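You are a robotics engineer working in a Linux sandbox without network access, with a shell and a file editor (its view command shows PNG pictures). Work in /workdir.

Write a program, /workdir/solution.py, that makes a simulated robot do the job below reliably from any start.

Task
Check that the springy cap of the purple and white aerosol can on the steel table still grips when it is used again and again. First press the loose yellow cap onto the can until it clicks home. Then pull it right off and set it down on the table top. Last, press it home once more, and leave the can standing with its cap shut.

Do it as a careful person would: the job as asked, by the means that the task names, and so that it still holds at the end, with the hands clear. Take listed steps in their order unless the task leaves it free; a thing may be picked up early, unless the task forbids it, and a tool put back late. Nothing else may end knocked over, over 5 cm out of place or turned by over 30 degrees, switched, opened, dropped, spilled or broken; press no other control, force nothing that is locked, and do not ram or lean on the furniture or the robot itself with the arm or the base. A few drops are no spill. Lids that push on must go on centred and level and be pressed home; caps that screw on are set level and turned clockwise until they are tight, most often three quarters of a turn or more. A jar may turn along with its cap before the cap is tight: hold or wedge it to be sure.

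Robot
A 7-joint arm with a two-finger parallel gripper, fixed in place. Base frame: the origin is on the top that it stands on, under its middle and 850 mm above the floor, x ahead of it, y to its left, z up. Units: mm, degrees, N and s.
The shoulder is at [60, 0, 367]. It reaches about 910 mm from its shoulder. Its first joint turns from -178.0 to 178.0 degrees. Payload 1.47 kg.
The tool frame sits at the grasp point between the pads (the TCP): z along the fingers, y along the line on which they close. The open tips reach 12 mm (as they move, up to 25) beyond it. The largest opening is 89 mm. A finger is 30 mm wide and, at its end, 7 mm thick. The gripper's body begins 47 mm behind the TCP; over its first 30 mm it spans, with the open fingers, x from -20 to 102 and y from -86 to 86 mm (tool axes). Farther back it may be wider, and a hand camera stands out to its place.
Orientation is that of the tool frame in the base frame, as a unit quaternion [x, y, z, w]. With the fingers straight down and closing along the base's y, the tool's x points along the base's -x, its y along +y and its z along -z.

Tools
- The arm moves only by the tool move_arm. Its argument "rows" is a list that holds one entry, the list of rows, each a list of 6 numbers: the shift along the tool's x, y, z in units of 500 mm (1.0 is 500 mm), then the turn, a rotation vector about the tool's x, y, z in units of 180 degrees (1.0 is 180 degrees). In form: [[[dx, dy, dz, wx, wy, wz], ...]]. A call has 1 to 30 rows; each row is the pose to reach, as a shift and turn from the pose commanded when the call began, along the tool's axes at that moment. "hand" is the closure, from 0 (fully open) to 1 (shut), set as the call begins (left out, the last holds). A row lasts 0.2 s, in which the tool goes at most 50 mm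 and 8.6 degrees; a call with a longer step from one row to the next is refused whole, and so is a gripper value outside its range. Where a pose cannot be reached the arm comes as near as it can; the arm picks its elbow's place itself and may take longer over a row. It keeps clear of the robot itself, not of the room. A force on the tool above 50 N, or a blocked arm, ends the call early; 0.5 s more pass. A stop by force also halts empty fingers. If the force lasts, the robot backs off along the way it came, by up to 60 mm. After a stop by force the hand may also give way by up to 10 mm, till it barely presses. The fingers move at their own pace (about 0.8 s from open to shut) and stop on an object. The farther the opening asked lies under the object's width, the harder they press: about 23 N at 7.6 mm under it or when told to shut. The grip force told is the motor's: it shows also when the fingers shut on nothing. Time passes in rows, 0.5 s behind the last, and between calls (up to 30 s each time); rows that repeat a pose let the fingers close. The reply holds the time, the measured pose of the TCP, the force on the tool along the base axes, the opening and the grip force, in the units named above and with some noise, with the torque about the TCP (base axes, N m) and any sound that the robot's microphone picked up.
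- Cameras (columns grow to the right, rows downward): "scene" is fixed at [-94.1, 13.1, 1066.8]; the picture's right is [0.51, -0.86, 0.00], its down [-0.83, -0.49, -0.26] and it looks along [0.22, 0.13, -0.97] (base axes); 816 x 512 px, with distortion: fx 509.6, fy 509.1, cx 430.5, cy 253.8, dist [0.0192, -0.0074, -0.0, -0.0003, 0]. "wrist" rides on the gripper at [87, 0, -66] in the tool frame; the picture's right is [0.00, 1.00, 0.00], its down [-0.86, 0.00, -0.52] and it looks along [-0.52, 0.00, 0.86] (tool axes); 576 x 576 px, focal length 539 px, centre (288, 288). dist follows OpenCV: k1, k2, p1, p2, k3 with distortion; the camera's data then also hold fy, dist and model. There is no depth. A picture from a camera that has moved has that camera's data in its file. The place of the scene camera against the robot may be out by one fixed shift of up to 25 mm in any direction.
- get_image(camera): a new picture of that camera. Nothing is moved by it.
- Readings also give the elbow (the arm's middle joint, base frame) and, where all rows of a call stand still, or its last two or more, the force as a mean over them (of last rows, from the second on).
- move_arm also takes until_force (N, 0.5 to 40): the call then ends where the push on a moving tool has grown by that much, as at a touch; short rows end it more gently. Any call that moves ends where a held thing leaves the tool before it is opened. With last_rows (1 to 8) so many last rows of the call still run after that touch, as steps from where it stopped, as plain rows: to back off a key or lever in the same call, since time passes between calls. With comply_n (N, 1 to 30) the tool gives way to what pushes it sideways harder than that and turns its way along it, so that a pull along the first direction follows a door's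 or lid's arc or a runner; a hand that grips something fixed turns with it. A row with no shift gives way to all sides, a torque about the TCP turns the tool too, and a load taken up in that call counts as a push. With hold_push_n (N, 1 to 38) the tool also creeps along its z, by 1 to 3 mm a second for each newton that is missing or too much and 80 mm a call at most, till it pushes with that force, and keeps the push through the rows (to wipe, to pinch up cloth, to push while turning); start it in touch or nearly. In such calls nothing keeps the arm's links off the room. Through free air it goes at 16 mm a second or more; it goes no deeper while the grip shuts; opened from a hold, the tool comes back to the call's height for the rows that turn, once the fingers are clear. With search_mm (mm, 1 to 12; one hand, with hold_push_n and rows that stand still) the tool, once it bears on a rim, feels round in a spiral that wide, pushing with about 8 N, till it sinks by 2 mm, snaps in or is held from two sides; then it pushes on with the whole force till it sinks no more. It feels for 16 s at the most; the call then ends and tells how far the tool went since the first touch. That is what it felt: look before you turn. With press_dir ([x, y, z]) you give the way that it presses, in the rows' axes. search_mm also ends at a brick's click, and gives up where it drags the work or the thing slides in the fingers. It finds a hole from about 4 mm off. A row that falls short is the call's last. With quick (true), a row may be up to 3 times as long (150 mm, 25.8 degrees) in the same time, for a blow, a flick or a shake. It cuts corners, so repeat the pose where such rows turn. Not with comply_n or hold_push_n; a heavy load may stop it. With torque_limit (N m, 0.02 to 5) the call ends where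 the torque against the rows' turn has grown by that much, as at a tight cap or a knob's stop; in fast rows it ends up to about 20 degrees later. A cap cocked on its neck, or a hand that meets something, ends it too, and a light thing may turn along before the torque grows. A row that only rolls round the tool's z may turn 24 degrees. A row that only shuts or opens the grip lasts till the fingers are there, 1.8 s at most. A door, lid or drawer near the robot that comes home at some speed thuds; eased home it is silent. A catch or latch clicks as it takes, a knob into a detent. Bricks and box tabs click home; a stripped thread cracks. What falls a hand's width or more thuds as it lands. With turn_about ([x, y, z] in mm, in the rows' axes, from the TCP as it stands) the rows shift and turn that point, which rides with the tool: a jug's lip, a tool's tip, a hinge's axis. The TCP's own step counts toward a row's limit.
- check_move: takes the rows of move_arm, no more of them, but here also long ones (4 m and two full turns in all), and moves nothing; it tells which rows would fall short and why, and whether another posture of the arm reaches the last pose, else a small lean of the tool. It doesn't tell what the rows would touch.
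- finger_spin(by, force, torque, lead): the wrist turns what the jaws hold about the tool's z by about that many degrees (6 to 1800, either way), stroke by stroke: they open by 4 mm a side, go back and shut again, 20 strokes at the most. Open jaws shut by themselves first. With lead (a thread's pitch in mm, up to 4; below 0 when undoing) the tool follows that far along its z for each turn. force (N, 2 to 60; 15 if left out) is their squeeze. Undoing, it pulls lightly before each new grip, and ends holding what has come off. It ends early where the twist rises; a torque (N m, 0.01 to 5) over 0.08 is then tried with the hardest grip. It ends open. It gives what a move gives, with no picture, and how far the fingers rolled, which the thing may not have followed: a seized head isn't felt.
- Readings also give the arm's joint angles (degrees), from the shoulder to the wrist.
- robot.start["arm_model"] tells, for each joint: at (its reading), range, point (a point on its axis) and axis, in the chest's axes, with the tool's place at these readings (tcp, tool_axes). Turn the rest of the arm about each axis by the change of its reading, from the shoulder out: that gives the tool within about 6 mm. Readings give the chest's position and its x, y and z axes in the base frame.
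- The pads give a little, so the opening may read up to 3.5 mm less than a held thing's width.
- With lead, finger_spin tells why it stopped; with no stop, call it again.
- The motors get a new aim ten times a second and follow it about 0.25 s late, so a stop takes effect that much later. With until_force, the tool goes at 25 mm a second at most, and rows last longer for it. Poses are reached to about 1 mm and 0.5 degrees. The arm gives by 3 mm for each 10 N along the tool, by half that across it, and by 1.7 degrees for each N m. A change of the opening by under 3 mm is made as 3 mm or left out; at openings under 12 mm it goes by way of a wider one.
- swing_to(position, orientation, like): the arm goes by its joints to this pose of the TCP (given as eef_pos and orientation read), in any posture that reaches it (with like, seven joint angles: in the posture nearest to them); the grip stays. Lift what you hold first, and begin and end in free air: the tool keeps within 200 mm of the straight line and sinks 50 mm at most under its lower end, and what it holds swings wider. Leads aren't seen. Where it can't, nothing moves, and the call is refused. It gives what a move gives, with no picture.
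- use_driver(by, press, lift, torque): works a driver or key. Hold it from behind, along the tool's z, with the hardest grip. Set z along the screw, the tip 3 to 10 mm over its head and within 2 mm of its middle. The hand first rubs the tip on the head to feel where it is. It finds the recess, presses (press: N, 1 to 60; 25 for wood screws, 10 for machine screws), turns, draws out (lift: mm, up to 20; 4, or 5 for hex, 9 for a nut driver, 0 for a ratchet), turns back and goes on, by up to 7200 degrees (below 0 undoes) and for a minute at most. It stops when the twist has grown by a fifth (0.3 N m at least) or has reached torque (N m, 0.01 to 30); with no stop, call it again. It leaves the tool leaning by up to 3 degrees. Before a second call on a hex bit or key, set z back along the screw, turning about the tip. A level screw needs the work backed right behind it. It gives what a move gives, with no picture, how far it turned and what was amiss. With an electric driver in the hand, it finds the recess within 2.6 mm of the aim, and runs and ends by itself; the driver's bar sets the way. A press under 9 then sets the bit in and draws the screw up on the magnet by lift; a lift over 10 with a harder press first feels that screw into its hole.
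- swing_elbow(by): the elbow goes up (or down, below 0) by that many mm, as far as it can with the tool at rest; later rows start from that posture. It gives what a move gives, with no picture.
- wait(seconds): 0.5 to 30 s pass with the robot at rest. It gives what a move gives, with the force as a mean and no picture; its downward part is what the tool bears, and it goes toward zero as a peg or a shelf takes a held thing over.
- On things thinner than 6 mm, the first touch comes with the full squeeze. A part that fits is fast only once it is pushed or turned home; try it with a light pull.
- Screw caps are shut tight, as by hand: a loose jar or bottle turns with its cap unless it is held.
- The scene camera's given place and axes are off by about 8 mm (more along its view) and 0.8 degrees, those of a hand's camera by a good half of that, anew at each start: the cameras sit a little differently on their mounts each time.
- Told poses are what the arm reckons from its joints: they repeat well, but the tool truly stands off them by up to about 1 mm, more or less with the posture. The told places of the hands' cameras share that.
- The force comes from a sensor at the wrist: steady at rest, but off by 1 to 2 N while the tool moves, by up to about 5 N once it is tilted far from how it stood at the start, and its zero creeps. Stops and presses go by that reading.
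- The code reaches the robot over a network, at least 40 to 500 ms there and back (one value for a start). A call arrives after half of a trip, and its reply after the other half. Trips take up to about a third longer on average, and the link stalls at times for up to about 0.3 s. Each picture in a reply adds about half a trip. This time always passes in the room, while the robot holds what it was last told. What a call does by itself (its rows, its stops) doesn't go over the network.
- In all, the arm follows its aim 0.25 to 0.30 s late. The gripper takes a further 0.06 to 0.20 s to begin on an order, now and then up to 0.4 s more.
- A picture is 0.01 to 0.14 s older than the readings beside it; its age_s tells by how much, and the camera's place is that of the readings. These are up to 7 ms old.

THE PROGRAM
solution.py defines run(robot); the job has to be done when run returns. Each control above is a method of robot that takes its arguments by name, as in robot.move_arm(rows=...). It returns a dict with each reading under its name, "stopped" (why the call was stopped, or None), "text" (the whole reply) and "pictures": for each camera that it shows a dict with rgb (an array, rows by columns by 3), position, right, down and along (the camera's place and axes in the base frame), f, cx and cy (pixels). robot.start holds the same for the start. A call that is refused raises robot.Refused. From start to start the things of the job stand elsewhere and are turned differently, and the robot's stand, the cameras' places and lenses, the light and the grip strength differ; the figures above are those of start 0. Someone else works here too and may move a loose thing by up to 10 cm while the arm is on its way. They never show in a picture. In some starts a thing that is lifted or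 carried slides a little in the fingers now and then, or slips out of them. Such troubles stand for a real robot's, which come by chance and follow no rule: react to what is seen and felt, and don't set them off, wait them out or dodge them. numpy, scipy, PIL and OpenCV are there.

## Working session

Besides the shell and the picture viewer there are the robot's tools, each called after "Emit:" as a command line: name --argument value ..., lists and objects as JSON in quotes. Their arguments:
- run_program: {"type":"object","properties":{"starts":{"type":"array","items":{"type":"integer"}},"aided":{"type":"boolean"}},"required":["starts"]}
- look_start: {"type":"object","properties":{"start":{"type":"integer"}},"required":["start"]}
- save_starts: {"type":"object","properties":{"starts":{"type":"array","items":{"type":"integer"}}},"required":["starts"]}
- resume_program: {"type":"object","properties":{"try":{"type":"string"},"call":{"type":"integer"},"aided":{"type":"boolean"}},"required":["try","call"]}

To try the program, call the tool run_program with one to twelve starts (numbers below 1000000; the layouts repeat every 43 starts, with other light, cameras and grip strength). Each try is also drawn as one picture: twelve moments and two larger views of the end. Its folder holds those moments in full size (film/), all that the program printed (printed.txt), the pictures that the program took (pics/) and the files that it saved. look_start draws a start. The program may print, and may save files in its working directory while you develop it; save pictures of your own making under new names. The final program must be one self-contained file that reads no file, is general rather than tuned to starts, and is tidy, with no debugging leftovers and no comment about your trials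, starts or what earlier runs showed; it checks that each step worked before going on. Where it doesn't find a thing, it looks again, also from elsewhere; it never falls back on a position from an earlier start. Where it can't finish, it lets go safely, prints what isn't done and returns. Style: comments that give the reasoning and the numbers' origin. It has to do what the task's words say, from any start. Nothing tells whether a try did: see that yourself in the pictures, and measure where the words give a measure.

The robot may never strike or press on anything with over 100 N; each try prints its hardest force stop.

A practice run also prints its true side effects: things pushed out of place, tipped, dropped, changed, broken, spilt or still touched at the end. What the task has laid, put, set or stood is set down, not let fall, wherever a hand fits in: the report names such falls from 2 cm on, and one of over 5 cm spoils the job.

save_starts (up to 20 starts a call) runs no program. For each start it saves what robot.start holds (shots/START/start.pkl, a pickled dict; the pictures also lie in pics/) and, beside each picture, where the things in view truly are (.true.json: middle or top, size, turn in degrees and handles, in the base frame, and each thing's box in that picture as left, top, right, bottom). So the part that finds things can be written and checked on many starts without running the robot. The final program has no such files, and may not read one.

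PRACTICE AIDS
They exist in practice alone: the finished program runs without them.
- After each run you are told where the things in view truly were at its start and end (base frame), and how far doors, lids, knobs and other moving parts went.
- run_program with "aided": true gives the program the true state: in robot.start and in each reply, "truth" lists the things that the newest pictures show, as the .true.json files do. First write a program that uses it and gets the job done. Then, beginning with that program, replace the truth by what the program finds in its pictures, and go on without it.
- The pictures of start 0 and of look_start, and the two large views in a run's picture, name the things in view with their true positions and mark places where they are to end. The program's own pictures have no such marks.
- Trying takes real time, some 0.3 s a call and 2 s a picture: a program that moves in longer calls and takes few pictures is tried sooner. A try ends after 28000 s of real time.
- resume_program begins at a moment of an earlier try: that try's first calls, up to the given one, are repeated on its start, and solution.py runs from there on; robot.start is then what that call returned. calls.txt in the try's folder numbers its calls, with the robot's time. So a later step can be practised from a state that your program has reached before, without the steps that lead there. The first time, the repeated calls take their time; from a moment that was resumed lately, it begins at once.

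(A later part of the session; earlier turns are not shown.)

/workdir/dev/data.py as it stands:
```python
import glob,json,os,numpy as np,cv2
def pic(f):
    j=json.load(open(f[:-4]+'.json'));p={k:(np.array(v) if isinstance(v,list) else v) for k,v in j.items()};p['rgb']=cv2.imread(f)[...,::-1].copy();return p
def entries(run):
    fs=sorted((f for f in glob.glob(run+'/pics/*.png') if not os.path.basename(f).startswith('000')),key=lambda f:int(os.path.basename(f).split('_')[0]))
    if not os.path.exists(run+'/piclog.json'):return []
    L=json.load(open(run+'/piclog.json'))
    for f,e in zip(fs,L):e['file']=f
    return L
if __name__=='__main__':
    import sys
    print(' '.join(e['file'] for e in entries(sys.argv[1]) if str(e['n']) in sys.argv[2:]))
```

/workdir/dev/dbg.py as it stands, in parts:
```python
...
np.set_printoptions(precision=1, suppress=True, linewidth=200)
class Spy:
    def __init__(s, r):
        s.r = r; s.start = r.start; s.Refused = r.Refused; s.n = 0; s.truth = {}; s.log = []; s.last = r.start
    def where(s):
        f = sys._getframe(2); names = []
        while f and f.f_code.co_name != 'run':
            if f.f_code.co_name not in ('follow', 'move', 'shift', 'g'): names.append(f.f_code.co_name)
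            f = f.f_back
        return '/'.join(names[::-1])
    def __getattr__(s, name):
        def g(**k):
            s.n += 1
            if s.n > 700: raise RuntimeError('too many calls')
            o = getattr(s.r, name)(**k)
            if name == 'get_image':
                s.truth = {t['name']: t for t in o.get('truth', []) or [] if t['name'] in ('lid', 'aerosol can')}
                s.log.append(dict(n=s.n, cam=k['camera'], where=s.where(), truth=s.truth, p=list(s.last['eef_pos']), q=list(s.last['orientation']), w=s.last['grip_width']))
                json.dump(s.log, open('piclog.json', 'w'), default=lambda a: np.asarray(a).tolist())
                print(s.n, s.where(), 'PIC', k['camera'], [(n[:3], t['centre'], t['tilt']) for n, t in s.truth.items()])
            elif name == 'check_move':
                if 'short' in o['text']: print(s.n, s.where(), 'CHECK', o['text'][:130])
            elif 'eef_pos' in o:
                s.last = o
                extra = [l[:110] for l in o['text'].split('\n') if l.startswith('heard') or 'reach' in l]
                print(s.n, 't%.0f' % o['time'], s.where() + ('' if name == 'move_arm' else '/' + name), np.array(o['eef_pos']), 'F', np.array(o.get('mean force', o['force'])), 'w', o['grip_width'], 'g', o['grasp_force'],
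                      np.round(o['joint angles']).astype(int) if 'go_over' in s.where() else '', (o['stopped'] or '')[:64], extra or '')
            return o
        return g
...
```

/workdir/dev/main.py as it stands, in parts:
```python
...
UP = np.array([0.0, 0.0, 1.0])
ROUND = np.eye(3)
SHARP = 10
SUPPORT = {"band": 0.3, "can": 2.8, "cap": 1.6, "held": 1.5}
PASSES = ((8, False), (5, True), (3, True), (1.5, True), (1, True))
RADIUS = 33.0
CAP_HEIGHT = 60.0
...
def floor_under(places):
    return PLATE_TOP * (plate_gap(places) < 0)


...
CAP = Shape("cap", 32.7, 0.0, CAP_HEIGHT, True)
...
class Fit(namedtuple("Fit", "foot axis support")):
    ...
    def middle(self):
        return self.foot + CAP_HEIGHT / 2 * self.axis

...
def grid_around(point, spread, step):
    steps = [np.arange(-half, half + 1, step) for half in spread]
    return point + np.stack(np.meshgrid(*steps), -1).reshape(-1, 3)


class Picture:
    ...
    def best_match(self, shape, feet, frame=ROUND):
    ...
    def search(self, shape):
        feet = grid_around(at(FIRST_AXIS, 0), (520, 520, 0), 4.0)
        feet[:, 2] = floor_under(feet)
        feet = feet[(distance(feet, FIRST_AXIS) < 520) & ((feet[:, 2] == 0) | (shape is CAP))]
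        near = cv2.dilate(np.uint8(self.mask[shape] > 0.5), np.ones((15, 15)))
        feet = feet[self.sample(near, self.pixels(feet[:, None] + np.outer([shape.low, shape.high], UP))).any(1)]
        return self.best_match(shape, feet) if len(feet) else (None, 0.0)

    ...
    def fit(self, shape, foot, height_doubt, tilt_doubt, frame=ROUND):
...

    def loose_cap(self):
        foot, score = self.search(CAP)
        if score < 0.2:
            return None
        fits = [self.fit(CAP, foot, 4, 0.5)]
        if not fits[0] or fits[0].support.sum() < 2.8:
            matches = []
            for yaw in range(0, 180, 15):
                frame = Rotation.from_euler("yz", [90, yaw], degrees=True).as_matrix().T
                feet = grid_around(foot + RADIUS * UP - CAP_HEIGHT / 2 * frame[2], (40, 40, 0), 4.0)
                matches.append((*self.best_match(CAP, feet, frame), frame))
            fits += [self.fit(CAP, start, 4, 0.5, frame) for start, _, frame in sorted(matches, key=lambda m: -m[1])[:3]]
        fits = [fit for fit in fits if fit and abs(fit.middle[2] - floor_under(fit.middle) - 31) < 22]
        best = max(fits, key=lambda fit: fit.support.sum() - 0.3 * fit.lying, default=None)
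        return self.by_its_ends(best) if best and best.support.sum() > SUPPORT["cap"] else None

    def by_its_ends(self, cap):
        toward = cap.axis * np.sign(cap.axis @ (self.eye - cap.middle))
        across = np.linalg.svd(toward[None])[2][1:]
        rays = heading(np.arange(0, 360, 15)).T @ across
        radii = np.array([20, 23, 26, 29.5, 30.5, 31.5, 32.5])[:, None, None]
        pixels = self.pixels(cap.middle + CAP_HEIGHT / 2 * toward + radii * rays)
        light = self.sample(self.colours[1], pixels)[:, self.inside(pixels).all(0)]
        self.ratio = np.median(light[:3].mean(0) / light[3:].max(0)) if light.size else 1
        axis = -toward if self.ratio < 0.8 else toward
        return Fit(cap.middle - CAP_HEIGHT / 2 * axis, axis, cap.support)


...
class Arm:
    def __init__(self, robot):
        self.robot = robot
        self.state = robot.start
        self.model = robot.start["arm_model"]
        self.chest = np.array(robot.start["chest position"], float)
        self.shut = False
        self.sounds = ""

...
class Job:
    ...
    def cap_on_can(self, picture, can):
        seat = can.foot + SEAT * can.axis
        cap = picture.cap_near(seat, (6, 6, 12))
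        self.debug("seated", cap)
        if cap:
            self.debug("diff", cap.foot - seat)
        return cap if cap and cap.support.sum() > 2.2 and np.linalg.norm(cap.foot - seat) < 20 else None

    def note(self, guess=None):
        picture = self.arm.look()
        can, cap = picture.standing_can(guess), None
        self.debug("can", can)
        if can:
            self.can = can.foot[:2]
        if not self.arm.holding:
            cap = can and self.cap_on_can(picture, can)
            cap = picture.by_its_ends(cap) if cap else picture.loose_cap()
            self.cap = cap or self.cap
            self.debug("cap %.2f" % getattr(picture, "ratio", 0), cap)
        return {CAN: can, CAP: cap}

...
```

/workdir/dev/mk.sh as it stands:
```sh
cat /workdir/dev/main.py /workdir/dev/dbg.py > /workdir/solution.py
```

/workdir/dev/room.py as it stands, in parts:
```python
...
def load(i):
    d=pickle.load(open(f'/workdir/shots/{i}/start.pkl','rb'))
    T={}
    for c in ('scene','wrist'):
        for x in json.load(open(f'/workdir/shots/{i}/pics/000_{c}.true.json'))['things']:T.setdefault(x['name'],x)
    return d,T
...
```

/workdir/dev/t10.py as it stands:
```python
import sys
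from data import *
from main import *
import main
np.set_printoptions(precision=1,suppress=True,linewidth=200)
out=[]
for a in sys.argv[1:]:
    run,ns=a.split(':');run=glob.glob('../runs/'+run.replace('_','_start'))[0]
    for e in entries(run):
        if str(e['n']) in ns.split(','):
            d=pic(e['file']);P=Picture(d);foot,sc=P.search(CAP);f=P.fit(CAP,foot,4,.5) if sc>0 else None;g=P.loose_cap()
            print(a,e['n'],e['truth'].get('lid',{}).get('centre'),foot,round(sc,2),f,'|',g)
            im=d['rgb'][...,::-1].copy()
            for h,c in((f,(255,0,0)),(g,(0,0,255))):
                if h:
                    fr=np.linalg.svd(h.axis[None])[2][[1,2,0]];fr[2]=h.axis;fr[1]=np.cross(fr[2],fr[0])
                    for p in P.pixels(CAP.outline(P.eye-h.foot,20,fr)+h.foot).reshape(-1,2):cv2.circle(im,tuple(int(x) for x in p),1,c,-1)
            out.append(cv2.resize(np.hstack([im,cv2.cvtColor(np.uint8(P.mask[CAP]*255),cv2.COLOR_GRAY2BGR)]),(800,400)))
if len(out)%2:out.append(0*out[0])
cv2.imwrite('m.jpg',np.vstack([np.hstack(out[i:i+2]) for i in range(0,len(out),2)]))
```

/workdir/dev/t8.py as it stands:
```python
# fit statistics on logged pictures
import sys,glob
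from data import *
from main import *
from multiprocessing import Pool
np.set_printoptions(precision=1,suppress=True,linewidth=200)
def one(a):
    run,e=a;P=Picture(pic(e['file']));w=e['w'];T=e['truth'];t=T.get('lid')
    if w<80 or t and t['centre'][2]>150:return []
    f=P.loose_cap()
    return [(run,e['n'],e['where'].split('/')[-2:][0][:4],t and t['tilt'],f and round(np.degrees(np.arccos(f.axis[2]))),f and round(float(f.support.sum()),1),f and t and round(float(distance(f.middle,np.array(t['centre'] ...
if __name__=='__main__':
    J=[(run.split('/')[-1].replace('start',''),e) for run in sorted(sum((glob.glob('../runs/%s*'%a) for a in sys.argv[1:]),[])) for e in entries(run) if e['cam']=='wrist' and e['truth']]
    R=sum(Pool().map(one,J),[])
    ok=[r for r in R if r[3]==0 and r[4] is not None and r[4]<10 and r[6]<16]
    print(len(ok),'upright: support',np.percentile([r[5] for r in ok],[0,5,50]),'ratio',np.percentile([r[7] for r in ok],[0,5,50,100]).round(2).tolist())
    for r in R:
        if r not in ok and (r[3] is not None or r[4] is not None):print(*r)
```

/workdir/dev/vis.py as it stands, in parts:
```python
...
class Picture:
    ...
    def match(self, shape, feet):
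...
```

View /workdir/dev/m.jpg

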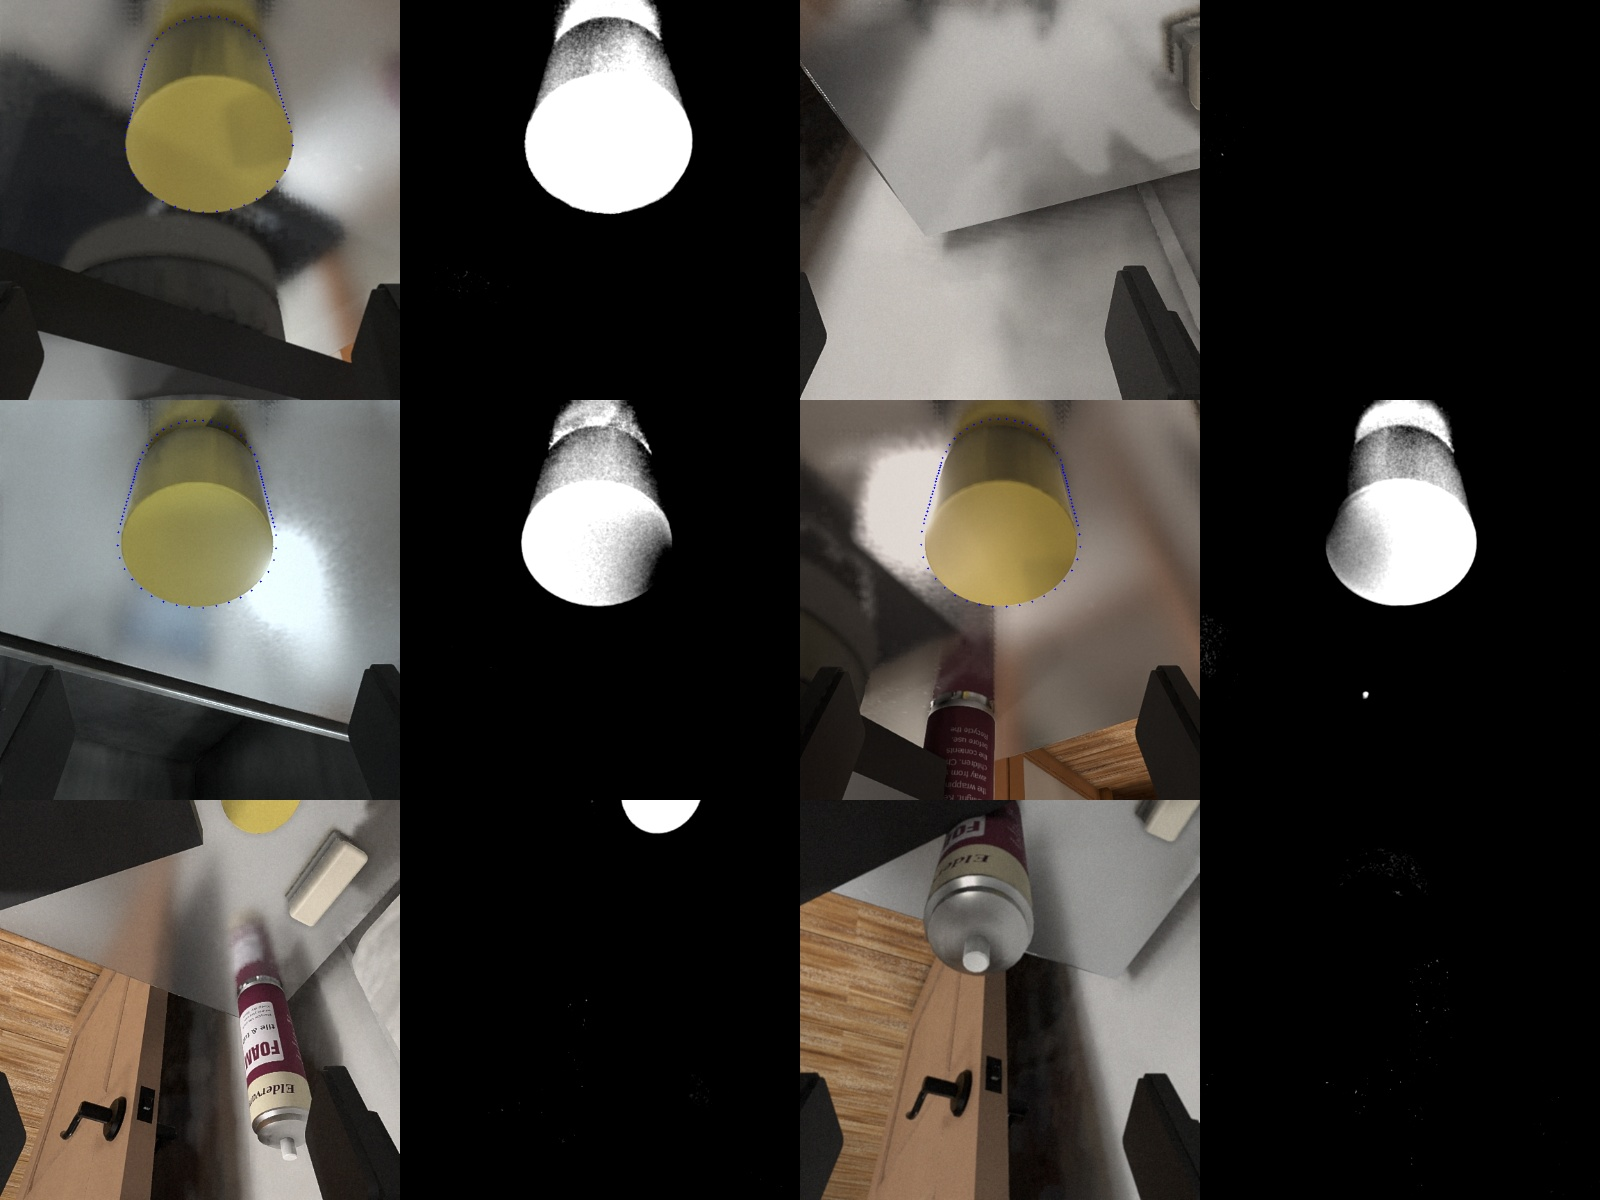

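```bash
cd /workdir/dev; python - <<'E'
s=open('main.py').read()
a=s.index('    def loose_cap(self');b=s.index('    def by_its_ends')
s=s[:a]+'''    def loose_cap(self):
        foot, score = self.search(CAP)
        if score < 0.2:
            return None
        matches = []
        for yaw in range(0, 180, 15):
            frame = Rotation.from_euler("yz", [90, yaw], degrees=True).as_matrix().T
            feet = grid_around(foot + RADIUS * UP - CAP_HEIGHT / 2 * frame[2], (40, 40, 0), 4.0)
            matches.append((*self.best_match(CAP, feet, frame), frame))
        starts = [(foot, score, ROUND), *sorted(matches, key=lambda match: -match[1])[:2]]
        fits = [self.fit(CAP, start, 4, 0.5, frame) for start, _, frame in starts]
        fits = [fit for fit in fits if fit and abs(fit.middle[2] - floor_under(fit.middle) - 31) < 22
                and (fit.support.sum() > 2 if fit.lying else fit.support[2] > 0.5)]
        return max(fits, key=lambda fit: fit.support.sum() + 0.5 * (not fit.lying), default=None)

'''+s[b:]
s=s.replace('''    def by_its_ends(self, cap):
        toward = cap.axis * np.sign(cap.axis @ (self.eye - cap.middle))
''','''    def by_its_ends(self, cap, before):
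        toward = cap.axis * np.sign(cap.axis @ (self.eye - cap.middle))
''')
s=s.replace('''        axis = -toward if self.ratio < 0.8 else toward
''','''        axis = -toward if self.ratio < 0.75 else toward
        sight = self.eye - cap.middle - CAP_HEIGHT / 2 * toward
        if before and sight @ toward < 0.25 * np.linalg.norm(sight) and axis @ before.axis < 0:
            axis = -axis
''')
s=s.replace('''            cap = can and self.cap_on_can(picture, can)
            cap = picture.by_its_ends(cap) if cap else picture.loose_cap()
            self.cap = cap or self.cap
''','''            cap = can and self.cap_on_can(picture, can) or picture.loose_cap()
            if cap:
                cap = self.cap = picture.by_its_ends(cap, self.cap)
''')
s=s.replace('"cap": 1.6, ','')
open('main.py','w').write(s)
s=open('t8.py').read().replace("f=P.loose_cap()","f=P.loose_cap();f=f and P.by_its_ends(f,None)");open('t8.py','w').write(s)
s=open('dbg.py').read()
s=s.replace("s.truth = {}; s.log","s.start.setdefault('arm_model', MODEL); s.truth = {}; s.log").replace("class Spy:","MODEL = %r\nclass Spy:"%__import__('pickle').load(open('../shots/0/start.pkl','rb'))['arm_model'])
s=s.replace("            o = getattr(s.r, name)(**k)\n","""            try: o = getattr(s.r, name)(**k)
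            except s.r.Refused as e:
                print(s.n, s.where(), 'REFUSED', name, str(e)[:100], np.round(k.get('like', 0))); raise
""").replace("if 'go_over' in s.where() else","if 'go_over' in s.where() or name == 'swing_to' else").replace("'shift', 'g')","'shift', 'g', '<genexpr>', 'swing', 'swing_round', 'look')")
s=s.replace("return '/'.join(names[::-1])","return '/'.join(names[::-1]).replace('go_over/go_over', 'go_over').replace('go_over_can/', '')")
open('dbg.py','w').write(s)
E
python t8.py 038 039 045 046; sh mk.sh
cat > brief.py <<'E'
import sys,glob,re
# short account of each run
for run in sorted(sum((glob.glob('/workdir/runs/%s*'%a) for a in sys.argv[1:]),[])):
    L=open(run+'/printed.txt').read().split('\n');out=[];strokes=0;t='?';last=None
    for i,l in enumerate(L):
        m=re.match(r'(\d+) t(\d+) (\S*) \[(.*?)\]',l)
        if m:
            n,t,w,p=m.groups();p=[round(float(x)) for x in p.split()];tail=w.split('/')[-1]
            if tail=='press_cap' and p[2]<260:
                d=[x for x in L[max(0,i-2):i] if 'diff' in x];out.append('%s:PRESS%s'%(n,'+' if 'snap' in l else '-FAIL z%d%s'%(p[2],d[-1].split('diff')[1] if d else '')))
            elif 'heard' in l:out.append('%s:%s@%s'%(n,l.split('heard')[1][2:-2],tail)+('%d'%((strokes)//2) if 'rub' in w else str(p)))
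            if tail=='rub':strokes+=1
            if 'reach' in l:out.append('%s:SHORT@%s'%(n,w))
            if tail=='swing_to' and p[2]>600:out.append('^')
            if 'left the tool' in l:out.append('%s:LOST@%s'%(n,w))
            elif 'stopped' in l and not any(w.endswith(x) for x in('press_cap','stand_can','set_down_cap')):out.append('%s:STOP@%s'%(n,w))
            if 'pick_cap/set_down_cap/grip' in w:out.append('%s:TIP'%n)
            elif 'press_cap/set_down_cap/grip' in w:out.append('%s:REGRIP'%n)
        elif 'PIC scene' in l:out.append('%s:F'%l.split()[0])
        elif ' CHECK ' in l or 'REFUSED' in l:out.append('%s:%s'%(l.split()[0],l.split()[2][:3]))
        elif l and not l[0].isdigit() and not l.startswith('    '):out.append(l[:100])
    print(run.split('/')[-1],'t',t,'pics',sum('PIC' in l for l in L),' '.join(out)[:600])
E
```

```text
57 upright: support [1.2 1.7 2.7] ratio [0.87, 0.95, 0.98, 1.11]
038_1 7 find None 0 1.9 None 0.99 False
039_2 9 find 0 None None None None None
039_22 3 find 0 None None None None None
039_3 3 find 0 None None None None None
039_3 90 find 90 90 2.9 11.6 0.4 85
039_3 95 pick 90 90 2.9 12.4 0.95 84
039_3 102 pick 90 90 2.9 11.6 0.94 -96
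039_3 139 pick 0 None None None None None
039_3 143 find 0 None None None None None
045_27 27 find 180 180 3.0 3.7 0.47 False
045_27 33 pick 180 180 2.5 5.6 0.38 False
045_27 69 set_ 180 180 2.9 6.7 0.32 False
045_27 76 pick 180 180 2.9 6.9 0.31 False
046_3 4 find 0 None None None None None
```

Emit:
run_program --starts '[27,18,3,1]' --aided true

```text
start 27: the program ran to its end; ended at 179 s after 102 calls; force stops 0; side effects: none; picture: runs/047_start27/film.png
truly, at the start (base frame, mm): aerosol can middle [393.0, 232.0, 115.0], turned 107.0 degrees; white hand towel middle [275.0, 357.0, 272.0], its own corners [[211.0, 421.0, 73.0], [348.0, 296.0, 75.0], [352.0, 296.0, 106.0], [218.0, 429.0, 107.0]], 5% lying open; paper roll of the paper towel holder middle [236.0, 358.0, 826.0], turned to 0.0 degrees (shut 0.0, open 360.0); lid middle [163.0, 233.0, 30.0], turned -45.0 degrees; nail brush middle [283.0, 283.0, 15.0], turned -45.0 degrees
truly, at the end (base frame, mm): aerosol can middle [393.0, 232.0, 115.0], turned 107.0 degrees; white hand towel middle [275.0, 358.0, 272.0], its own corners [[210.0, 422.0, 73.0], [347.0, 297.0, 74.0], [351.0, 297.0, 106.0], [217.0, 430.0, 108.0]], 5% lying open; lid middle [162.0, 264.0, 33.0], turned -22.0 degrees; nail brush middle [283.0, 283.0, 15.0], turned -45.0 degrees
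truly, parts that move: paper roll of the paper towel holder turns from 0 (shut) to 360 (open) degrees: 0 at the start, 0 to 0 on the way, 0 at the end
] F [ 0.2 -0.5  1.3] w 88.8 g 0.2   
82 press_cap/pick_cap/grasp_cap/note PIC wrist [('aer', [393.0, 232.0, 115.0], 0), ('lid', [88.0, 237.0, 30.0], 180)]
     can None
     cap 0.59 [ 92.3 239.9  64.9] [-0.2 -0. ] sup [0.  1.  0.6 0.3]
83 t147 press_cap/pick_cap/grasp_cap [ 91.6 239.8  99.3] F [-0.1 -0.6  1.2] w 88.8 g 0.1   
84 t151 press_cap/pick_cap/grasp_cap [ 93.  240.2  33.1] F [ 0.3 -0.3  0.9] w 88.8 g 0.1   
85 t152 press_cap/pick_cap/grasp_cap/grip [ 92.7 240.3  33.4] F [ 0.3 -0.4  1.9] w 62.4 g 4.4   
86 t154 press_cap/pick_cap/grasp_cap [ 91.5 238.7  77.1] F [ 0.2 -0.2  0.3] w 61.7 g 3.6   
87 t156 press_cap/pick_cap/set_down_cap/go_over/draw_in [ 85.  178.6 319.6] F [ 0.3 -0.4  0.9] w 61.7 g 2.4 [ 82 -51   2 156   0  86  -7]  
88 t158 press_cap/pick_cap/set_down_cap/go_over/swing_to [134.6 185.6 319.5] F [-1.  -0.6  0.8] w 61.7 g 3.0 [ 56 -52   0 158  10  82  51]  
89 press_cap/pick_cap/set_down_cap/go_over/reaches CHECK would fall short: row 5 (row 5: the arm would meet the robot's body; short by 59.0 mm and 13.0 degrees; no clear posture reaches t
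90 t161 press_cap/pick_cap/set_down_cap/go_over/swing_to [184.9  -0.  694.8] F [-1.  -0.4  1. ] w 61.7 g 3.6 [  0 -26   0  71   0 148   0]  
91 press_cap/pick_cap/set_down_cap/go_over REFUSED swing_to it found no way there; nothing moved [-90. -26.  -0.  71.   0. 148.   0.]
Not done: the arm cannot get there
92 t164 let_go/set_down_cap/go_over/swing_to [126.8 166.7 319.8] F [-0.1 -0.4  1.1] w 61.7 g 2.8 [ 66 -51   1 156   1  87  -1]  
94 t166 let_go/set_down_cap/go_over [164.4 256.  271. ] F [-0.1 -0.2  1.2] w 61.7 g 2.7 [ 65 -25   3 149   1  68  -1]  
95 let_go/set_down_cap PIC wrist [('aer', [393.0, 232.0, 115.0], 0), ('lid', [168.0, 266.0, 253.0], 103)]
     held None
96 t168 let_go/set_down_cap [163.6 256.   87.5] F [-0.1 -0.7  1.2] w 61.7 g 2.6   
97 t171 let_go/set_down_cap [162.9 255.8  44.9] F [-0.1 -0.7  1. ] w 61.7 g 2.8  stopped in row 11: the force on the tool changed by as much as w 
98 t173 let_go/set_down_cap/grip [163.  255.8  44.9] F [-0.1 -0.7  1.1] w 88.8 g 0.1   
99 t175 let_go/set_down_cap [162.8 256.4 140.1] F [-0.4 -0.3  1.2] w 88.8 g 0.1   
100 let_go/set_down_cap/note PIC wrist [('aer', [393.0, 232.0, 115.0], 0), ('lid', [162.0, 264.0, 33.0], 90)]
     can None
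     cap 0.88 [156.5 236.7  38.4] [21.7 53. ] sup [1.  1.  0.  0.8]
101 t177 let_go/grip [162.8 256.4 140. ] F [-0.2 -0.4  1.2] w 88.8 g 0.1   
102 t179 draw_in [127.3 166.9 320.2] F [ 0.1 -0.5  1.2] w 88.8 g 0.2

start 18: the program ran to its end; ended at 185 s after 116 calls; force stops 0; side effects: none; picture: runs/047_start18/film.png
truly, at the start (base frame, mm): aerosol can middle [107.0, -221.0, 115.0], turned -34.0 degrees; steel side table top [170.0, -53.0, 0.0], turned -90.0 degrees; lever of the door to the golf den middle [345.0, -505.0, 92.0], turned to -0.0 degrees (shut 0.0, open 40.0)
truly, at the end (base frame, mm): aerosol can middle [106.0, -221.0, 115.0], turned -35.0 degrees; steel side table top [170.0, -53.0, 0.0], turned -90.0 degrees; lid middle [106.0, -221.0, 230.0], turned -164.0 degrees; white hand towel middle [448.0, 7.0, 272.0], its own corners [[447.0, 98.0, 73.0], [456.0, -87.0, 75.0], [458.0, -90.0, 107.0], [457.0, 98.0, 107.0]], 5% lying open; lever of the door to the golf den middle [345.0, -505.0, 92.0], turned to -0.0 degrees (shut 0.0, open 40.0)
truly, parts that move: lever of the door to the golf den turns from 0 (shut) to 40 (open) degrees: -0 at the start, -0 to -0 on the way, -0 at the end; paper roll of the paper towel holder turns from 0 (shut) to 360 (open) degrees: 0 at the start, 0 to 0 on the way, 0 at the end
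 17. ]
94 t156 press_cap [ 104.9 -171.6  235.9] F [0.1 0.  0.8] w 64.5 g 27.0  stopped in row 16: the force on the tool changed by as much as w ['heard: snap']
95 t158 press_cap/release/grip [ 104.2 -170.3  235.6] F [0.2 0.2 0. ] w 88.3 g 0.1   
96 t160 press_cap/release [ 104.  -170.1  294.9] F [ 0.2  0.2 -0.3] w 88.3 g 0.1   
97 return_can/grip_can/shut_can PIC wrist [('aer', [103.0, -166.0, 115.0], 0), ('lid', [103.0, -166.0, 230.0], 0)]
     can [ 104.7 -166.2   -0.3] [-0.2 -0.1] sup [0.1 1.  0.8 0.6 0.8 0.5 0.4 0.9]
     seated [ 103.4 -163.4  193.5] [-0.1 -0.8] sup [0.9 1.  1.  0.9]
     diff [-0.7  3.  -6.2]
98 t161 return_can/grip_can [ 104.6 -167.   290.4] F [0.  0.2 0.1] w 88.3 g 0.1   
99 t164 return_can/grip_can [ 104.  -166.   232.4] F [0.1 0.1 0. ] w 88.3 g 0.2   
100 t166 return_can/grip_can/grip [ 103.9 -166.1  232.5] F [-0.4  0.   0.4] w 64.5 g 24.9   
101 t168 return_can/lift [ 103.5 -166.5  242.8] F [ 0.1  0.2 -5.1] w 64.5 g 25.1   
102 t169 return_can/carry [ 104.3 -168.6  242.4] F [-0.1  0.4 -4.6] w 64.5 g 25.2   
103 t170 return_can/carry [ 104.2 -174.9  243.6] F [ 0.1  0.3 -5.2] w 64.5 g 25.4   
104 t171 return_can/carry [ 104.1 -179.9  242.1] F [ 0.2  0.3 -5.1] w 64.5 g 25.3   
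105 t172 return_can/carry [ 104.9 -186.2  242.6] F [ 0.1  0.3 -5.1] w 64.5 g 24.8   
106 t173 return_can/carry [ 105.1 -191.8  243.3] F [ 0.3  0.3 -5.2] w 64.5 g 25.1   
107 t174 return_can/carry [ 105.  -196.6  242.5] F [ 0.3  0.1 -5.1] w 64.5 g 25.2   
108 t175 return_can/carry [ 105.6 -203.4  242.7] F [ 0.1  0.1 -5.2] w 64.5 g 24.8   
109 t176 return_can/carry [ 105.3 -209.   243. ] F [ 0.1  0.3 -5.2] w 64.5 g 25.0   
110 t177 return_can/carry [ 105.5 -213.8  242.5] F [ 0.   0.3 -5.2] w 64.5 g 25.5   
111 t178 return_can/carry [ 106.4 -219.9  243.1] F [ 0.1  0.2 -5.2] w 64.5 g 24.7   
112 t180 return_can/stand_can [ 106.1 -220.5  232.5] F [ 0.1  0.3 -3.1] w 64.5 g 25.1  stopped in row 10: the force on the tool changed by as much as w 
113 t182 return_can/release/grip [ 105.3 -220.2  232.5] F [ 0.1  0.2 -0.4] w 88.3 g 0.1   
114 t183 return_can/release [ 106.2 -219.7  295.7] F [ 0.1  0.  -0.4] w 88.8 g 0.0   
115 shut_can PIC wrist [('aer', [106.0, -221.0, 115.0], 0), ('lid', [106.0, -221.0, 230.0], 0)]
     can [ 104.9 -219.1   -3.6] [ 0.2 -0.2] sup [0.  0.9 0.6 0.9 0.9 0.8 0.5 1. ]
     seated [ 104.3 -219.8  193.9] [ 0.8 -0.3] sup [0.8 1.  1.  0.9]
     diff [-1.1  0.1 -2.5]
Done
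116 t184 draw_in [ 106.  -220.2  319.8] F [ 0.   0.2 -0.3] w 88.8 g 0.0

start 3: the program ran to its end; ended at 234 s after 149 calls; force stops 0; side effects: none; picture: runs/047_start3/film.png
truly, at the start (base frame, mm): aerosol can middle [402.0, 220.0, 115.0], turned -66.0 degrees; white hand towel middle [240.0, 393.0, 272.0], its own corners [[176.0, 456.0, 73.0], [313.0, 332.0, 75.0], [317.0, 331.0, 107.0], [183.0, 464.0, 107.0]], 5% lying open; lid middle [127.0, 269.0, 30.0], turned -45.0 degrees; nail brush middle [247.0, 318.0, 15.0], turned -45.0 degrees
truly, at the end (base frame, mm): aerosol can middle [407.0, 213.0, 115.0], turned -67.0 degrees; lid middle [407.0, 213.0, 230.0], turned 84.0 degrees; white hand towel middle [240.0, 393.0, 272.0], its own corners [[176.0, 456.0, 73.0], [313.0, 332.0, 75.0], [317.0, 331.0, 107.0], [183.0, 464.0, 107.0]], 5% lying open; nail brush middle [247.0, 318.0, 15.0], turned -45.0 degrees; lever of the door to the golf den middle [531.0, -42.0, 92.0], turned to -0.0 degrees (shut 0.0, open 40.0)
truly, parts that move: lever of the door to the golf den turns from 0 (shut) to 40 (open) degrees: -0 at the start, -0 to -0 on the way, -0 at the end
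0.4 -0.2 -5.6] w 64.6 g 24.5   
123 t203 return_can/carry [199.2 127.  242.3] F [ 0.3 -0.1 -5.7] w 64.6 g 24.9   
124 t205 return_can/carry [210.  126.8 243.1] F [ 0.5 -0.3 -5.8] w 64.6 g 24.5   
125 t206 return_can/carry [221.8 126.6 243.4] F [ 0.4  0.1 -6.2] w 64.6 g 24.3   
126 t207 return_can/carry [232.1 126.  242.8] F [ 0.4 -0.1 -5.9] w 64.6 g 24.4   
127 t208 return_can/carry [243.4 126.  242.7] F [ 0.8 -0.1 -5.9] w 64.6 g 24.0   
128 t209 return_can/carry [254.4 124.9 243. ] F [ 0.5 -0.2 -5.7] w 64.6 g 25.3   
129 t211 return_can/carry [264.8 125.9 242.8] F [ 0.5  0.  -5.9] w 64.6 g 25.0   
130 t212 return_can/carry [275.7 130.7 243.1] F [ 0.4 -0.1 -5.9] w 64.6 g 24.6   
131 t213 return_can/carry [283.6 136.8 243.1] F [ 0.6  0.  -5.8] w 64.6 g 24.8   
132 t214 return_can/carry [293.7 141.9 242.8] F [ 0.4  0.1 -5.5] w 64.6 g 24.9   
133 t215 return_can/carry [303.7 149.  243.2] F [ 0.5  0.  -5.8] w 64.6 g 24.4   
134 t216 return_can/carry [312.2 153.5 242.5] F [ 0.8  0.2 -5.7] w 64.6 g 24.0   
135 t217 return_can/carry [321.3 160.  242.7] F [ 0.5  0.1 -5.8] w 64.6 g 25.1   
136 t218 return_can/carry [332.5 165.8 242.8] F [ 0.7  0.1 -5.6] w 64.6 g 24.5   
137 t219 return_can/carry [340.7 170.6 243.8] F [ 0.8 -0.2 -5.5] w 64.6 g 24.2   
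138 t220 return_can/carry [350.  177.4 242.4] F [ 0.4  0.1 -5.7] w 64.6 g 24.4   
139 t221 return_can/carry [359.5 182.5 242.6] F [ 0.4  0.1 -5.7] w 64.6 g 24.1   
140 t222 return_can/carry [369.1 189.2 243. ] F [ 0.3  0.5 -5.4] w 64.3 g 24.5   
141 t223 return_can/carry [378.9 194.6 243.1] F [ 0.6  0.2 -5.8] w 64.3 g 24.1   
142 t224 return_can/carry [387.5 200.  242.9] F [ 0.5  0.1 -5.7] w 64.3 g 23.8   
143 t225 return_can/carry [398.1 205.4 243.2] F [ 0.4  0.1 -5.6] w 64.3 g 24.4   
144 t226 return_can/carry [406.2 211.7 242.8] F [ 0.5  0.5 -5.5] w 64.3 g 24.3   
145 t228 return_can/stand_can [407.  212.2 234.4] F [ 0.2 -0.1 -2.8] w 64.3 g 24.6  stopped in row 10: the force on the tool changed by as much as w 
146 t230 return_can/release/grip [406.4 211.5 234.4] F [ 0.5  0.1 -0.9] w 89.0 g 0.0   
147 t232 return_can/release [406.5 211.7 294.9] F [ 0.5  0.  -0.6] w 89.0 g 0.0   
148 shut_can PIC wrist [('aer', [407.0, 213.0, 115.0], 0), ('lid', [407.0, 213.0, 230.0], 0)]
     can [412.8 202.   -0.1] [-0.5  0.2] sup [0.  0.8 0.8 0.9 0.5 1.  0.7 1. ]
     seated [413.  203.4 196.2] [-1.4 -0.1] sup [1.  1.  0.9 0.9]
     diff [ 1.9  0.7 -3.6]
Done
149 t234 draw_in [274.2 130.3 320.1] F [ 0.6  0.2 -0.6] w 89.0 g 0.0

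start 1: the program ran to its end; ended at 232 s after 161 calls; force stops 0; side effects: tile foam can was pushed out of place; picture: runs/047_start1/film.png
truly, at the start (base frame, mm): aerosol can middle [36.0, -226.0, 115.0], turned 9.0 degrees; steel side table top [153.0, -87.0, 0.0], turned -135.0 degrees; white hand towel middle [393.0, -241.0, 272.0], its own corners [[456.0, -176.0, 73.0], [331.0, -313.0, 75.0], [331.0, -317.0, 107.0], [464.0, -183.0, 107.0]], 5% lying open; paper roll of the paper towel holder middle [393.0, -201.0, 826.0], turned to 0.0 degrees (shut 0.0, open 360.0); lid middle [269.0, -127.0, 30.0], turned -135.0 degrees
truly, at the end (base frame, mm): aerosol can middle [39.0, -163.0, 115.0], turned -57.0 degrees; steel side table top [153.0, -87.0, 0.0], turned -135.0 degrees; lid middle [39.0, -163.0, 231.0], turned 76.0 degrees
truly, parts that move: paper roll of the paper towel holder turns from 0 (shut) to 360 (open) degrees: 0 at the start, 0 to 0 on the way, 0 at the end; lever of the door to the golf den turns from 0 (shut) to 40 (open) degrees: -0 at the start, -0 to -0 on the way, -0 at the end
to [271.7  36.9 319.8] F [ 0.1 -0.5  0. ] w 88.8 g 0.2 [ 23 -54   0 159 -12  78 -75]  
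142 pick_cap/grasp_cap/find/note PIC wrist [('aer', [39.0, -163.0, 115.0], 0), ('lid', [39.0, -163.0, 231.0], 0)]
     can None
     cap 0.00 None
143 pick_cap/grasp_cap/find PIC scene [('aer', [39.0, -163.0, 115.0], 0), ('lid', [39.0, -163.0, 231.0], 0)]
144 t220 pick_cap/grasp_cap/find/swing_to [240.7 117.3 320.1] F [ 0.2 -0.5 -0.1] w 88.8 g 0.0 [ 46 -54   0 159 -12  77 -74]  
145 pick_cap/grasp_cap/find/note PIC wrist [('aer', [39.0, -163.0, 115.0], 0), ('lid', [39.0, -163.0, 231.0], 0)]
     can None
     cap 0.00 None
146 pick_cap/grasp_cap/find PIC scene [('aer', [39.0, -163.0, 115.0], 0), ('lid', [39.0, -163.0, 231.0], 0)]
147 t221 pick_cap/grasp_cap/find/swing_to [179.7 178.3 319.8] F [-0.1 -0.4  0. ] w 88.8 g 0.0 [ 68 -54   0 159 -12  77 -75]  
148 pick_cap/grasp_cap/find/note PIC wrist [('aer', [39.0, -163.0, 115.0], 0), ('lid', [39.0, -163.0, 231.0], 0)]
     can None
     cap 0.00 None
149 pick_cap/grasp_cap/find PIC scene [('aer', [39.0, -163.0, 115.0], 0), ('lid', [39.0, -163.0, 231.0], 0)]
150 t223 pick_cap/grasp_cap/find/swing_to [101.2 211.  320.1] F [ 0.3 -0.6  0. ] w 88.8 g 0.0 [ 90 -54   1 159 -11  77 -75]  
151 pick_cap/grasp_cap/find/note PIC wrist [('aer', [39.0, -163.0, 115.0], 0), ('lid', [39.0, -163.0, 231.0], 0)]
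     can None
     cap 0.00 None
152 pick_cap/grasp_cap/find PIC scene []
153 t227 pick_cap/grasp_cap/find/swing_to [253.7  94.3 319.5] F [ 0.2 -0.2 -0.3] w 88.8 g 0.0 [ 12 -54   1 159  13  77  73]  
154 pick_cap/grasp_cap/find/note PIC wrist []
     can None
     cap 0.00 None
155 pick_cap/grasp_cap/find PIC scene [('aer', [39.0, -163.0, 115.0], 0), ('lid', [39.0, -163.0, 231.0], 0)]
156 t229 pick_cap/grasp_cap/find/swing_to [200.6 162.5 319.7] F [ 0.3 -0.4 -0.3] w 88.8 g 0.0 [ 35 -54   2 159  13  78  73]  
157 pick_cap/grasp_cap/find/note PIC wrist [('aer', [39.0, -163.0, 115.0], 0), ('lid', [39.0, -163.0, 231.0], 0)]
     can None
     cap 0.00 None
158 pick_cap/grasp_cap/find PIC scene [('aer', [39.0, -163.0, 115.0], 0), ('lid', [39.0, -163.0, 231.0], 0)]
159 t230 pick_cap/grasp_cap/find/swing_to [126.5 204.7 319.5] F [ 0.5 -0.4 -0.1] w 88.8 g 0.2 [ 57 -54   2 159  14  78  73]  
160 pick_cap/grasp_cap/find/note PIC wrist [('aer', [39.0, -163.0, 115.0], 0), ('lid', [39.0, -163.0, 231.0], 0)]
     can None
     cap 0.00 None
Not done: the can cannot be found
161 t232 let_go/grip [126.8 204.7 319.7] F [ 0.5 -0.5 -0.1] w 88.8 g 0.0
```

```bash
cd /workdir; python dev/brief.py 047; grep -v "^    " runs/047_start27/printed.txt | cut -c1-190 | sed -n '/^14 /,/^82 /p' | grep -v "swing_to\|draw_in"
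```

```text
047_start1 t 232 pics 39 1:F ^ ^ 7:F 10:F 13:F ^ ^ 19:CHE 21:CHE 22:REF 23:REF ^ ^ ^ ^ 37:LOST@press_cap/go_over/swing_to 38:REF 39:REF 40:REF ^ ^ 51:PRESS+ 111:pop@rub15 115:F ^ ^ 126:F 127:REF 128:F 129:REF 130:F 133:F 134:REF 135:F 138:F ^ ^ 143:F 146:F 149:F 152:F 155:F 158:F Not done: the can cannot be found
047_start18 t 184 pics 17 1:F 5:F ^ ^ 26:PRESS+ 64:pop@rub9 94:PRESS+ Done
047_start27 t 179 pics 19 1:F 15:F 40:REGRIP 53:CHE 59:TIP 71:F 75:F 89:CHE ^ 91:REF Not done: the arm cannot get there
047_start3 t 234 pics 21 1:F 12:LOST@press_cap/pick_cap/grasp_cap/grip 21:PRESS+ 63:pop@rub4 95:PRESS+ 105:pop@carry[198, 127, 243] 115:PRESS+ Done
14 t24 press_cap/pick_cap/grasp_cap/grip [167.4 233.6  78.2] F [-0.  -0.1  1. ] w 88.4 g 0.0   
15 press_cap/pick_cap/grasp_cap/find PIC scene [('aer', [393.0, 232.0, 115.0], 0), ('lid', [148.0, 238.0, 30.0], 0)]
18 press_cap/pick_cap/grasp_cap/find/note PIC wrist [('aer', [393.0, 232.0, 115.0], 0), ('lid', [148.0, 238.0, 30.0], 0)]
21 t34 press_cap/pick_cap/grasp_cap/go_over [142.1 238.8 270.2] F [ 0.4 -0.3  1.4] w 88.4 g 0.0 [ 70 -30   2 152   0  69  -5]  
22 t40 press_cap/pick_cap/grasp_cap [142.9 238.5 139.7] F [ 0.2 -0.2  1.1] w 88.4 g 0.0   
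23 press_cap/pick_cap/grasp_cap/note PIC wrist [('aer', [393.0, 232.0, 115.0], 0), ('lid', [148.0, 238.0, 30.0], 0)]
24 t42 press_cap/pick_cap/grasp_cap [153.4 239.6  99.3] F [ 0.  -0.4  1. ] w 88.4 g 0.0   
25 t45 press_cap/pick_cap/grasp_cap [153.7 239.9  33.4] F [ 0.4 -0.5  1.3] w 88.4 g 0.0   
26 t47 press_cap/pick_cap/grasp_cap/grip [153.7 239.7  33.9] F [ 0.2 -0.6  2. ] w 62.0 g 4.6   
27 t48 press_cap/pick_cap/grasp_cap [153.5 239.8  77.3] F [-0.4  1.2  0.7] w 61.7 g 4.4   
31 t56 press_cap/go_over [393.2 235.2 305.1] F [ 0.  -0.1 -1.1] w 61.1 g 3.5 [  80  -25  -42  142  -24   47 -162]  
32 press_cap/line_up PIC wrist [('aer', [393.0, 232.0, 115.0], 0), ('lid', [388.0, 231.0, 286.0], 78)]
36 t64 press_cap/set_down_cap/go_over [163.  255.8 270.2] F [ 0.1 -0.7  1.2] w 61.1 g 3.4 [ 65 -25   3 149   1  68  -1]  
37 press_cap/set_down_cap PIC wrist [('aer', [393.0, 232.0, 115.0], 0), ('lid', [165.0, 262.0, 245.0], 78)]
38 t67 press_cap/set_down_cap [163.5 255.1  87.8] F [ 0.3 -0.5  1.4] w 61.1 g 3.3   
39 t69 press_cap/set_down_cap [163.  255.5  63. ] F [ 0.2 -0.7  1.2] w 61.1 g 3.6  stopped in row 7: the force on the tool changed by as much as wa 
40 t71 press_cap/set_down_cap/grip [163.  255.4  62.9] F [ 0.2 -0.7  1.4] w 88.8 g 0.0   
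41 t73 press_cap/set_down_cap [162.9 256.1 140.1] F [ 0.1 -0.5  1.3] w 88.8 g 0.0   
42 press_cap/set_down_cap/note PIC wrist [('aer', [393.0, 232.0, 115.0], 0), ('lid', [187.0, 259.0, 33.0], 89)]
44 t75 press_cap/pick_cap/grasp_cap/go_over [193.4 259.6 269.6] F [ 0.  -0.6  1.4] w 88.8 g 0.1 [ 59 -21   4 146   0  67  -6]  
45 t81 press_cap/pick_cap/grasp_cap [192.9 259.8 140.3] F [ 0.3 -0.6  1.5] w 88.8 g 0.1   
46 press_cap/pick_cap/grasp_cap/note PIC wrist [('aer', [393.0, 232.0, 115.0], 0), ('lid', [190.0, 257.0, 33.0], 90)]
47 t83 press_cap/pick_cap/grasp_cap [196.3 258.5 100.1] F [ 0.2 -0.6  1.4] w 88.8 g 0.0   
48 t86 press_cap/pick_cap/grasp_cap [194.9 257.6  32.6] F [ 0.2 -0.5  1.3] w 88.8 g 0.0   
49 t88 press_cap/pick_cap/grasp_cap/grip [194.9 257.7  33.1] F [ 0.1 -0.4  2.3] w 62.0 g 4.3   
50 t89 press_cap/pick_cap/grasp_cap [194.9 258.   77.6] F [ 0.3 -0.4  0.9] w 62.0 g 3.8   
53 press_cap/pick_cap/set_down_cap/go_over/reaches CHECK would fall short: row 5 (row 5: the arm would meet the robot's body; short by 31.0 mm and 0.0 degrees; no clear posture reaches th
56 t100 press_cap/pick_cap/set_down_cap/go_over [163.1 255.6 270.2] F [-0.4 -0.1  1.1] w 62.0 g 3.7 [ 56 -29   5 152  13  65  41]  
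57 t103 press_cap/pick_cap/set_down_cap [163.8 255.   87.6] F [-0.6 -0.4  1. ] w 62.0 g 3.5   
58 t106 press_cap/pick_cap/set_down_cap [162.7 256.8  30.3] F [-0.6 -0.3  1.3] w 61.7 g 2.7  stopped in row 14: the force on the tool changed by as much as w 
59 t108 press_cap/pick_cap/set_down_cap/grip [163.7 256.5  30.1] F [-0.6 -0.2  1.4] w 88.8 g 0.0   
60 t110 press_cap/pick_cap/set_down_cap [163.5 255.7 140.5] F [-0.8 -0.3  1.3] w 88.8 g 0.0   
61 press_cap/pick_cap/set_down_cap/note PIC wrist [('aer', [393.0, 232.0, 115.0], 0), ('lid', [157.0, 265.0, 33.0], 90)]
63 t112 press_cap/pick_cap/grasp_cap/go_over [162.9 259.  269.6] F [-0.5 -0.4  1.2] w 88.8 g 0.1 [ 56 -28   5 152  13  65  41]  
64 t118 press_cap/pick_cap/grasp_cap [162.3 258.9 140.6] F [-0.3 -0.2  1.2] w 88.8 g 0.0   
65 press_cap/pick_cap/grasp_cap/note PIC wrist [('aer', [393.0, 232.0, 115.0], 0), ('lid', [157.0, 265.0, 33.0], 90)]
66 t120 press_cap/pick_cap/grasp_cap [163.  259.9  99.9] F [-0.4 -0.3  1.5] w 88.8 g 0.1   
67 t123 press_cap/pick_cap/grasp_cap [162.3 259.9  32.7] F [-0.5 -0.1  1.4] w 88.8 g 0.0   
68 t125 press_cap/pick_cap/grasp_cap/grip [162.3 259.9  33. ] F [-0.5 -0.1  1.7] w 62.0 g 4.4   
69 t126 press_cap/pick_cap/grasp_cap [162.7 259.4  77.8] F [-0.4 -0.4  1.2] w 63.7 g 0.2   
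70 t128 press_cap/pick_cap/grasp_cap/grip [162.8 259.9  77.9] F [-0.5 -0.2  1.2] w 88.8 g 0.0   
71 press_cap/pick_cap/grasp_cap/find PIC scene [('aer', [393.0, 232.0, 115.0], 0), ('lid', [88.0, 237.0, 30.0], 180)]
74 press_cap/pick_cap/grasp_cap/find/note PIC wrist [('aer', [393.0, 232.0, 115.0], 0), ('lid', [88.0, 237.0, 30.0], 180)]
75 press_cap/pick_cap/grasp_cap/find PIC scene [('aer', [393.0, 232.0, 115.0], 0), ('lid', [88.0, 237.0, 30.0], 180)]
77 press_cap/pick_cap/grasp_cap/find/note PIC wrist [('aer', [393.0, 232.0, 115.0], 0), ('lid', [88.0, 237.0, 30.0], 180)]
80 t140 press_cap/pick_cap/grasp_cap/go_over [ 82.4 237.2 271. ] F [ 0.3 -0.2  1.1] w 88.8 g 0.1 [ 83 -33   2 155   0  71  -4]  
81 t146 press_cap/pick_cap/grasp_cap [ 81.4 236.7 140.2] F [ 0.2 -0.5  1.3] w 88.8 g 0.2   
82 press_cap/pick_cap/grasp_cap/note PIC wrist [('aer', [393.0, 232.0, 115.0], 0), ('lid', [88.0, 237.0, 30.0], 180)]
```

```bash
cd /workdir; cut -c1-170 runs/047_start27/printed.txt | sed -n '/^9 /,/^14 /p;/^42 /,/^47 /p;/^61 /,/^66 /p' | grep -v "can None"; cd dev;  python t10.py 047_27:9,23,46,61,65,82 >/dev/null; grep -v "^    " ../runs/047_start3/printed.txt | cut -c1-190 | sed -n '/^9 /,/^14 /p'
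```

```text
9 press_cap/pick_cap/grasp_cap/note PIC wrist [('aer', [393.0, 232.0, 115.0], 0), ('lid', [163.0, 233.0, 30.0], 0)]
     cap 1.07 [167.8 233.2   5.1] [0.3 0. ] sup [0.  0.8 1.  1. ]
10 t16 press_cap/pick_cap/grasp_cap [168.3 233.2 101.2] F [ 0.  -0.5  1.2] w 88.8 g 0.1   
11 t19 press_cap/pick_cap/grasp_cap [168.5 233.5  31.9] F [-0.3 -0.4  1.4] w 88.8 g 0.0   
12 t21 press_cap/pick_cap/grasp_cap/grip [168.4 233.4  32.3] F [-0.2 -0.5  2.1] w 61.7 g 2.8   
13 t22 press_cap/pick_cap/grasp_cap [167.2 233.4  78.2] F [ 0.1 -0.1  0.8] w 63.7 g 0.3   
14 t24 press_cap/pick_cap/grasp_cap/grip [167.4 233.6  78.2] F [-0.  -0.1  1. ] w 88.4 g 0.0   
42 press_cap/set_down_cap/note PIC wrist [('aer', [393.0, 232.0, 115.0], 0), ('lid', [187.0, 259.0, 33.0], 89)]
     cap 0.55 [204.2 287.5  37.9] [-21.4 -53.2] sup [1.  1.  0.  0.9]
44 t75 press_cap/pick_cap/grasp_cap/go_over [193.4 259.6 269.6] F [ 0.  -0.6  1.4] w 88.8 g 0.1 [ 59 -21   4 146   0  67  -6]  
45 t81 press_cap/pick_cap/grasp_cap [192.9 259.8 140.3] F [ 0.3 -0.6  1.5] w 88.8 g 0.1   
46 press_cap/pick_cap/grasp_cap/note PIC wrist [('aer', [393.0, 232.0, 115.0], 0), ('lid', [190.0, 257.0, 33.0], 90)]
     cap 0.49 [206.4 285.9  38.2] [-21.5 -53.1] sup [1.  1.  0.  0.9]
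47 t83 press_cap/pick_cap/grasp_cap [196.3 258.5 100.1] F [ 0.2 -0.6  1.4] w 88.8 g 0.0   
61 press_cap/pick_cap/set_down_cap/note PIC wrist [('aer', [393.0, 232.0, 115.0], 0), ('lid', [157.0, 265.0, 33.0], 90)]
     cap 0.51 [191.7 266.3  38.6] [-55.9 -12.7] sup [1. 1. 0. 1.]
63 t112 press_cap/pick_cap/grasp_cap/go_over [162.9 259.  269.6] F [-0.5 -0.4  1.2] w 88.8 g 0.1 [ 56 -28   5 152  13  65  41]  
64 t118 press_cap/pick_cap/grasp_cap [162.3 258.9 140.6] F [-0.3 -0.2  1.2] w 88.8 g 0.0   
65 press_cap/pick_cap/grasp_cap/note PIC wrist [('aer', [393.0, 232.0, 115.0], 0), ('lid', [157.0, 265.0, 33.0], 90)]
     cap 0.50 [192.  266.4  38.6] [-55.9 -12.7] sup [1. 1. 0. 1.]
66 t120 press_cap/pick_cap/grasp_cap [163.  259.9  99.9] F [-0.4 -0.3  1.5] w 88.8 g 0.1   
9 press_cap/pick_cap/grasp_cap/note PIC wrist [('aer', [402.0, 220.0, 115.0], 0), ('lid', [127.0, 269.0, 30.0], 0)]
10 t17 press_cap/pick_cap/grasp_cap [115.2 273.1 100.2] F [0.1 0.1 0.2] w 89.0 g 0.2   
11 t20 press_cap/pick_cap/grasp_cap [116.  272.9  33. ] F [ 0.  -0.3  0. ] w 89.0 g 0.1   
12 t23 press_cap/pick_cap/grasp_cap/grip [116.1 273.   32.7] F [ 0.  -0.2  0.9] w 63.4 g 2.3  stopped in row 4: the held thing left the tool; the commanded po 
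13 t24 press_cap/pick_cap/grasp_cap [116.2 273.3  77.8] F [ 0.1 -0.2  0. ] w 60.8 g 5.6   
14 t28 press_cap/go_over/draw_in [ 97.  176.8 320.9] F [ 0.  -0.3 -0.1] w 60.8 g 5.1 [ 74 -51   3 156   2  87  -1]  
```

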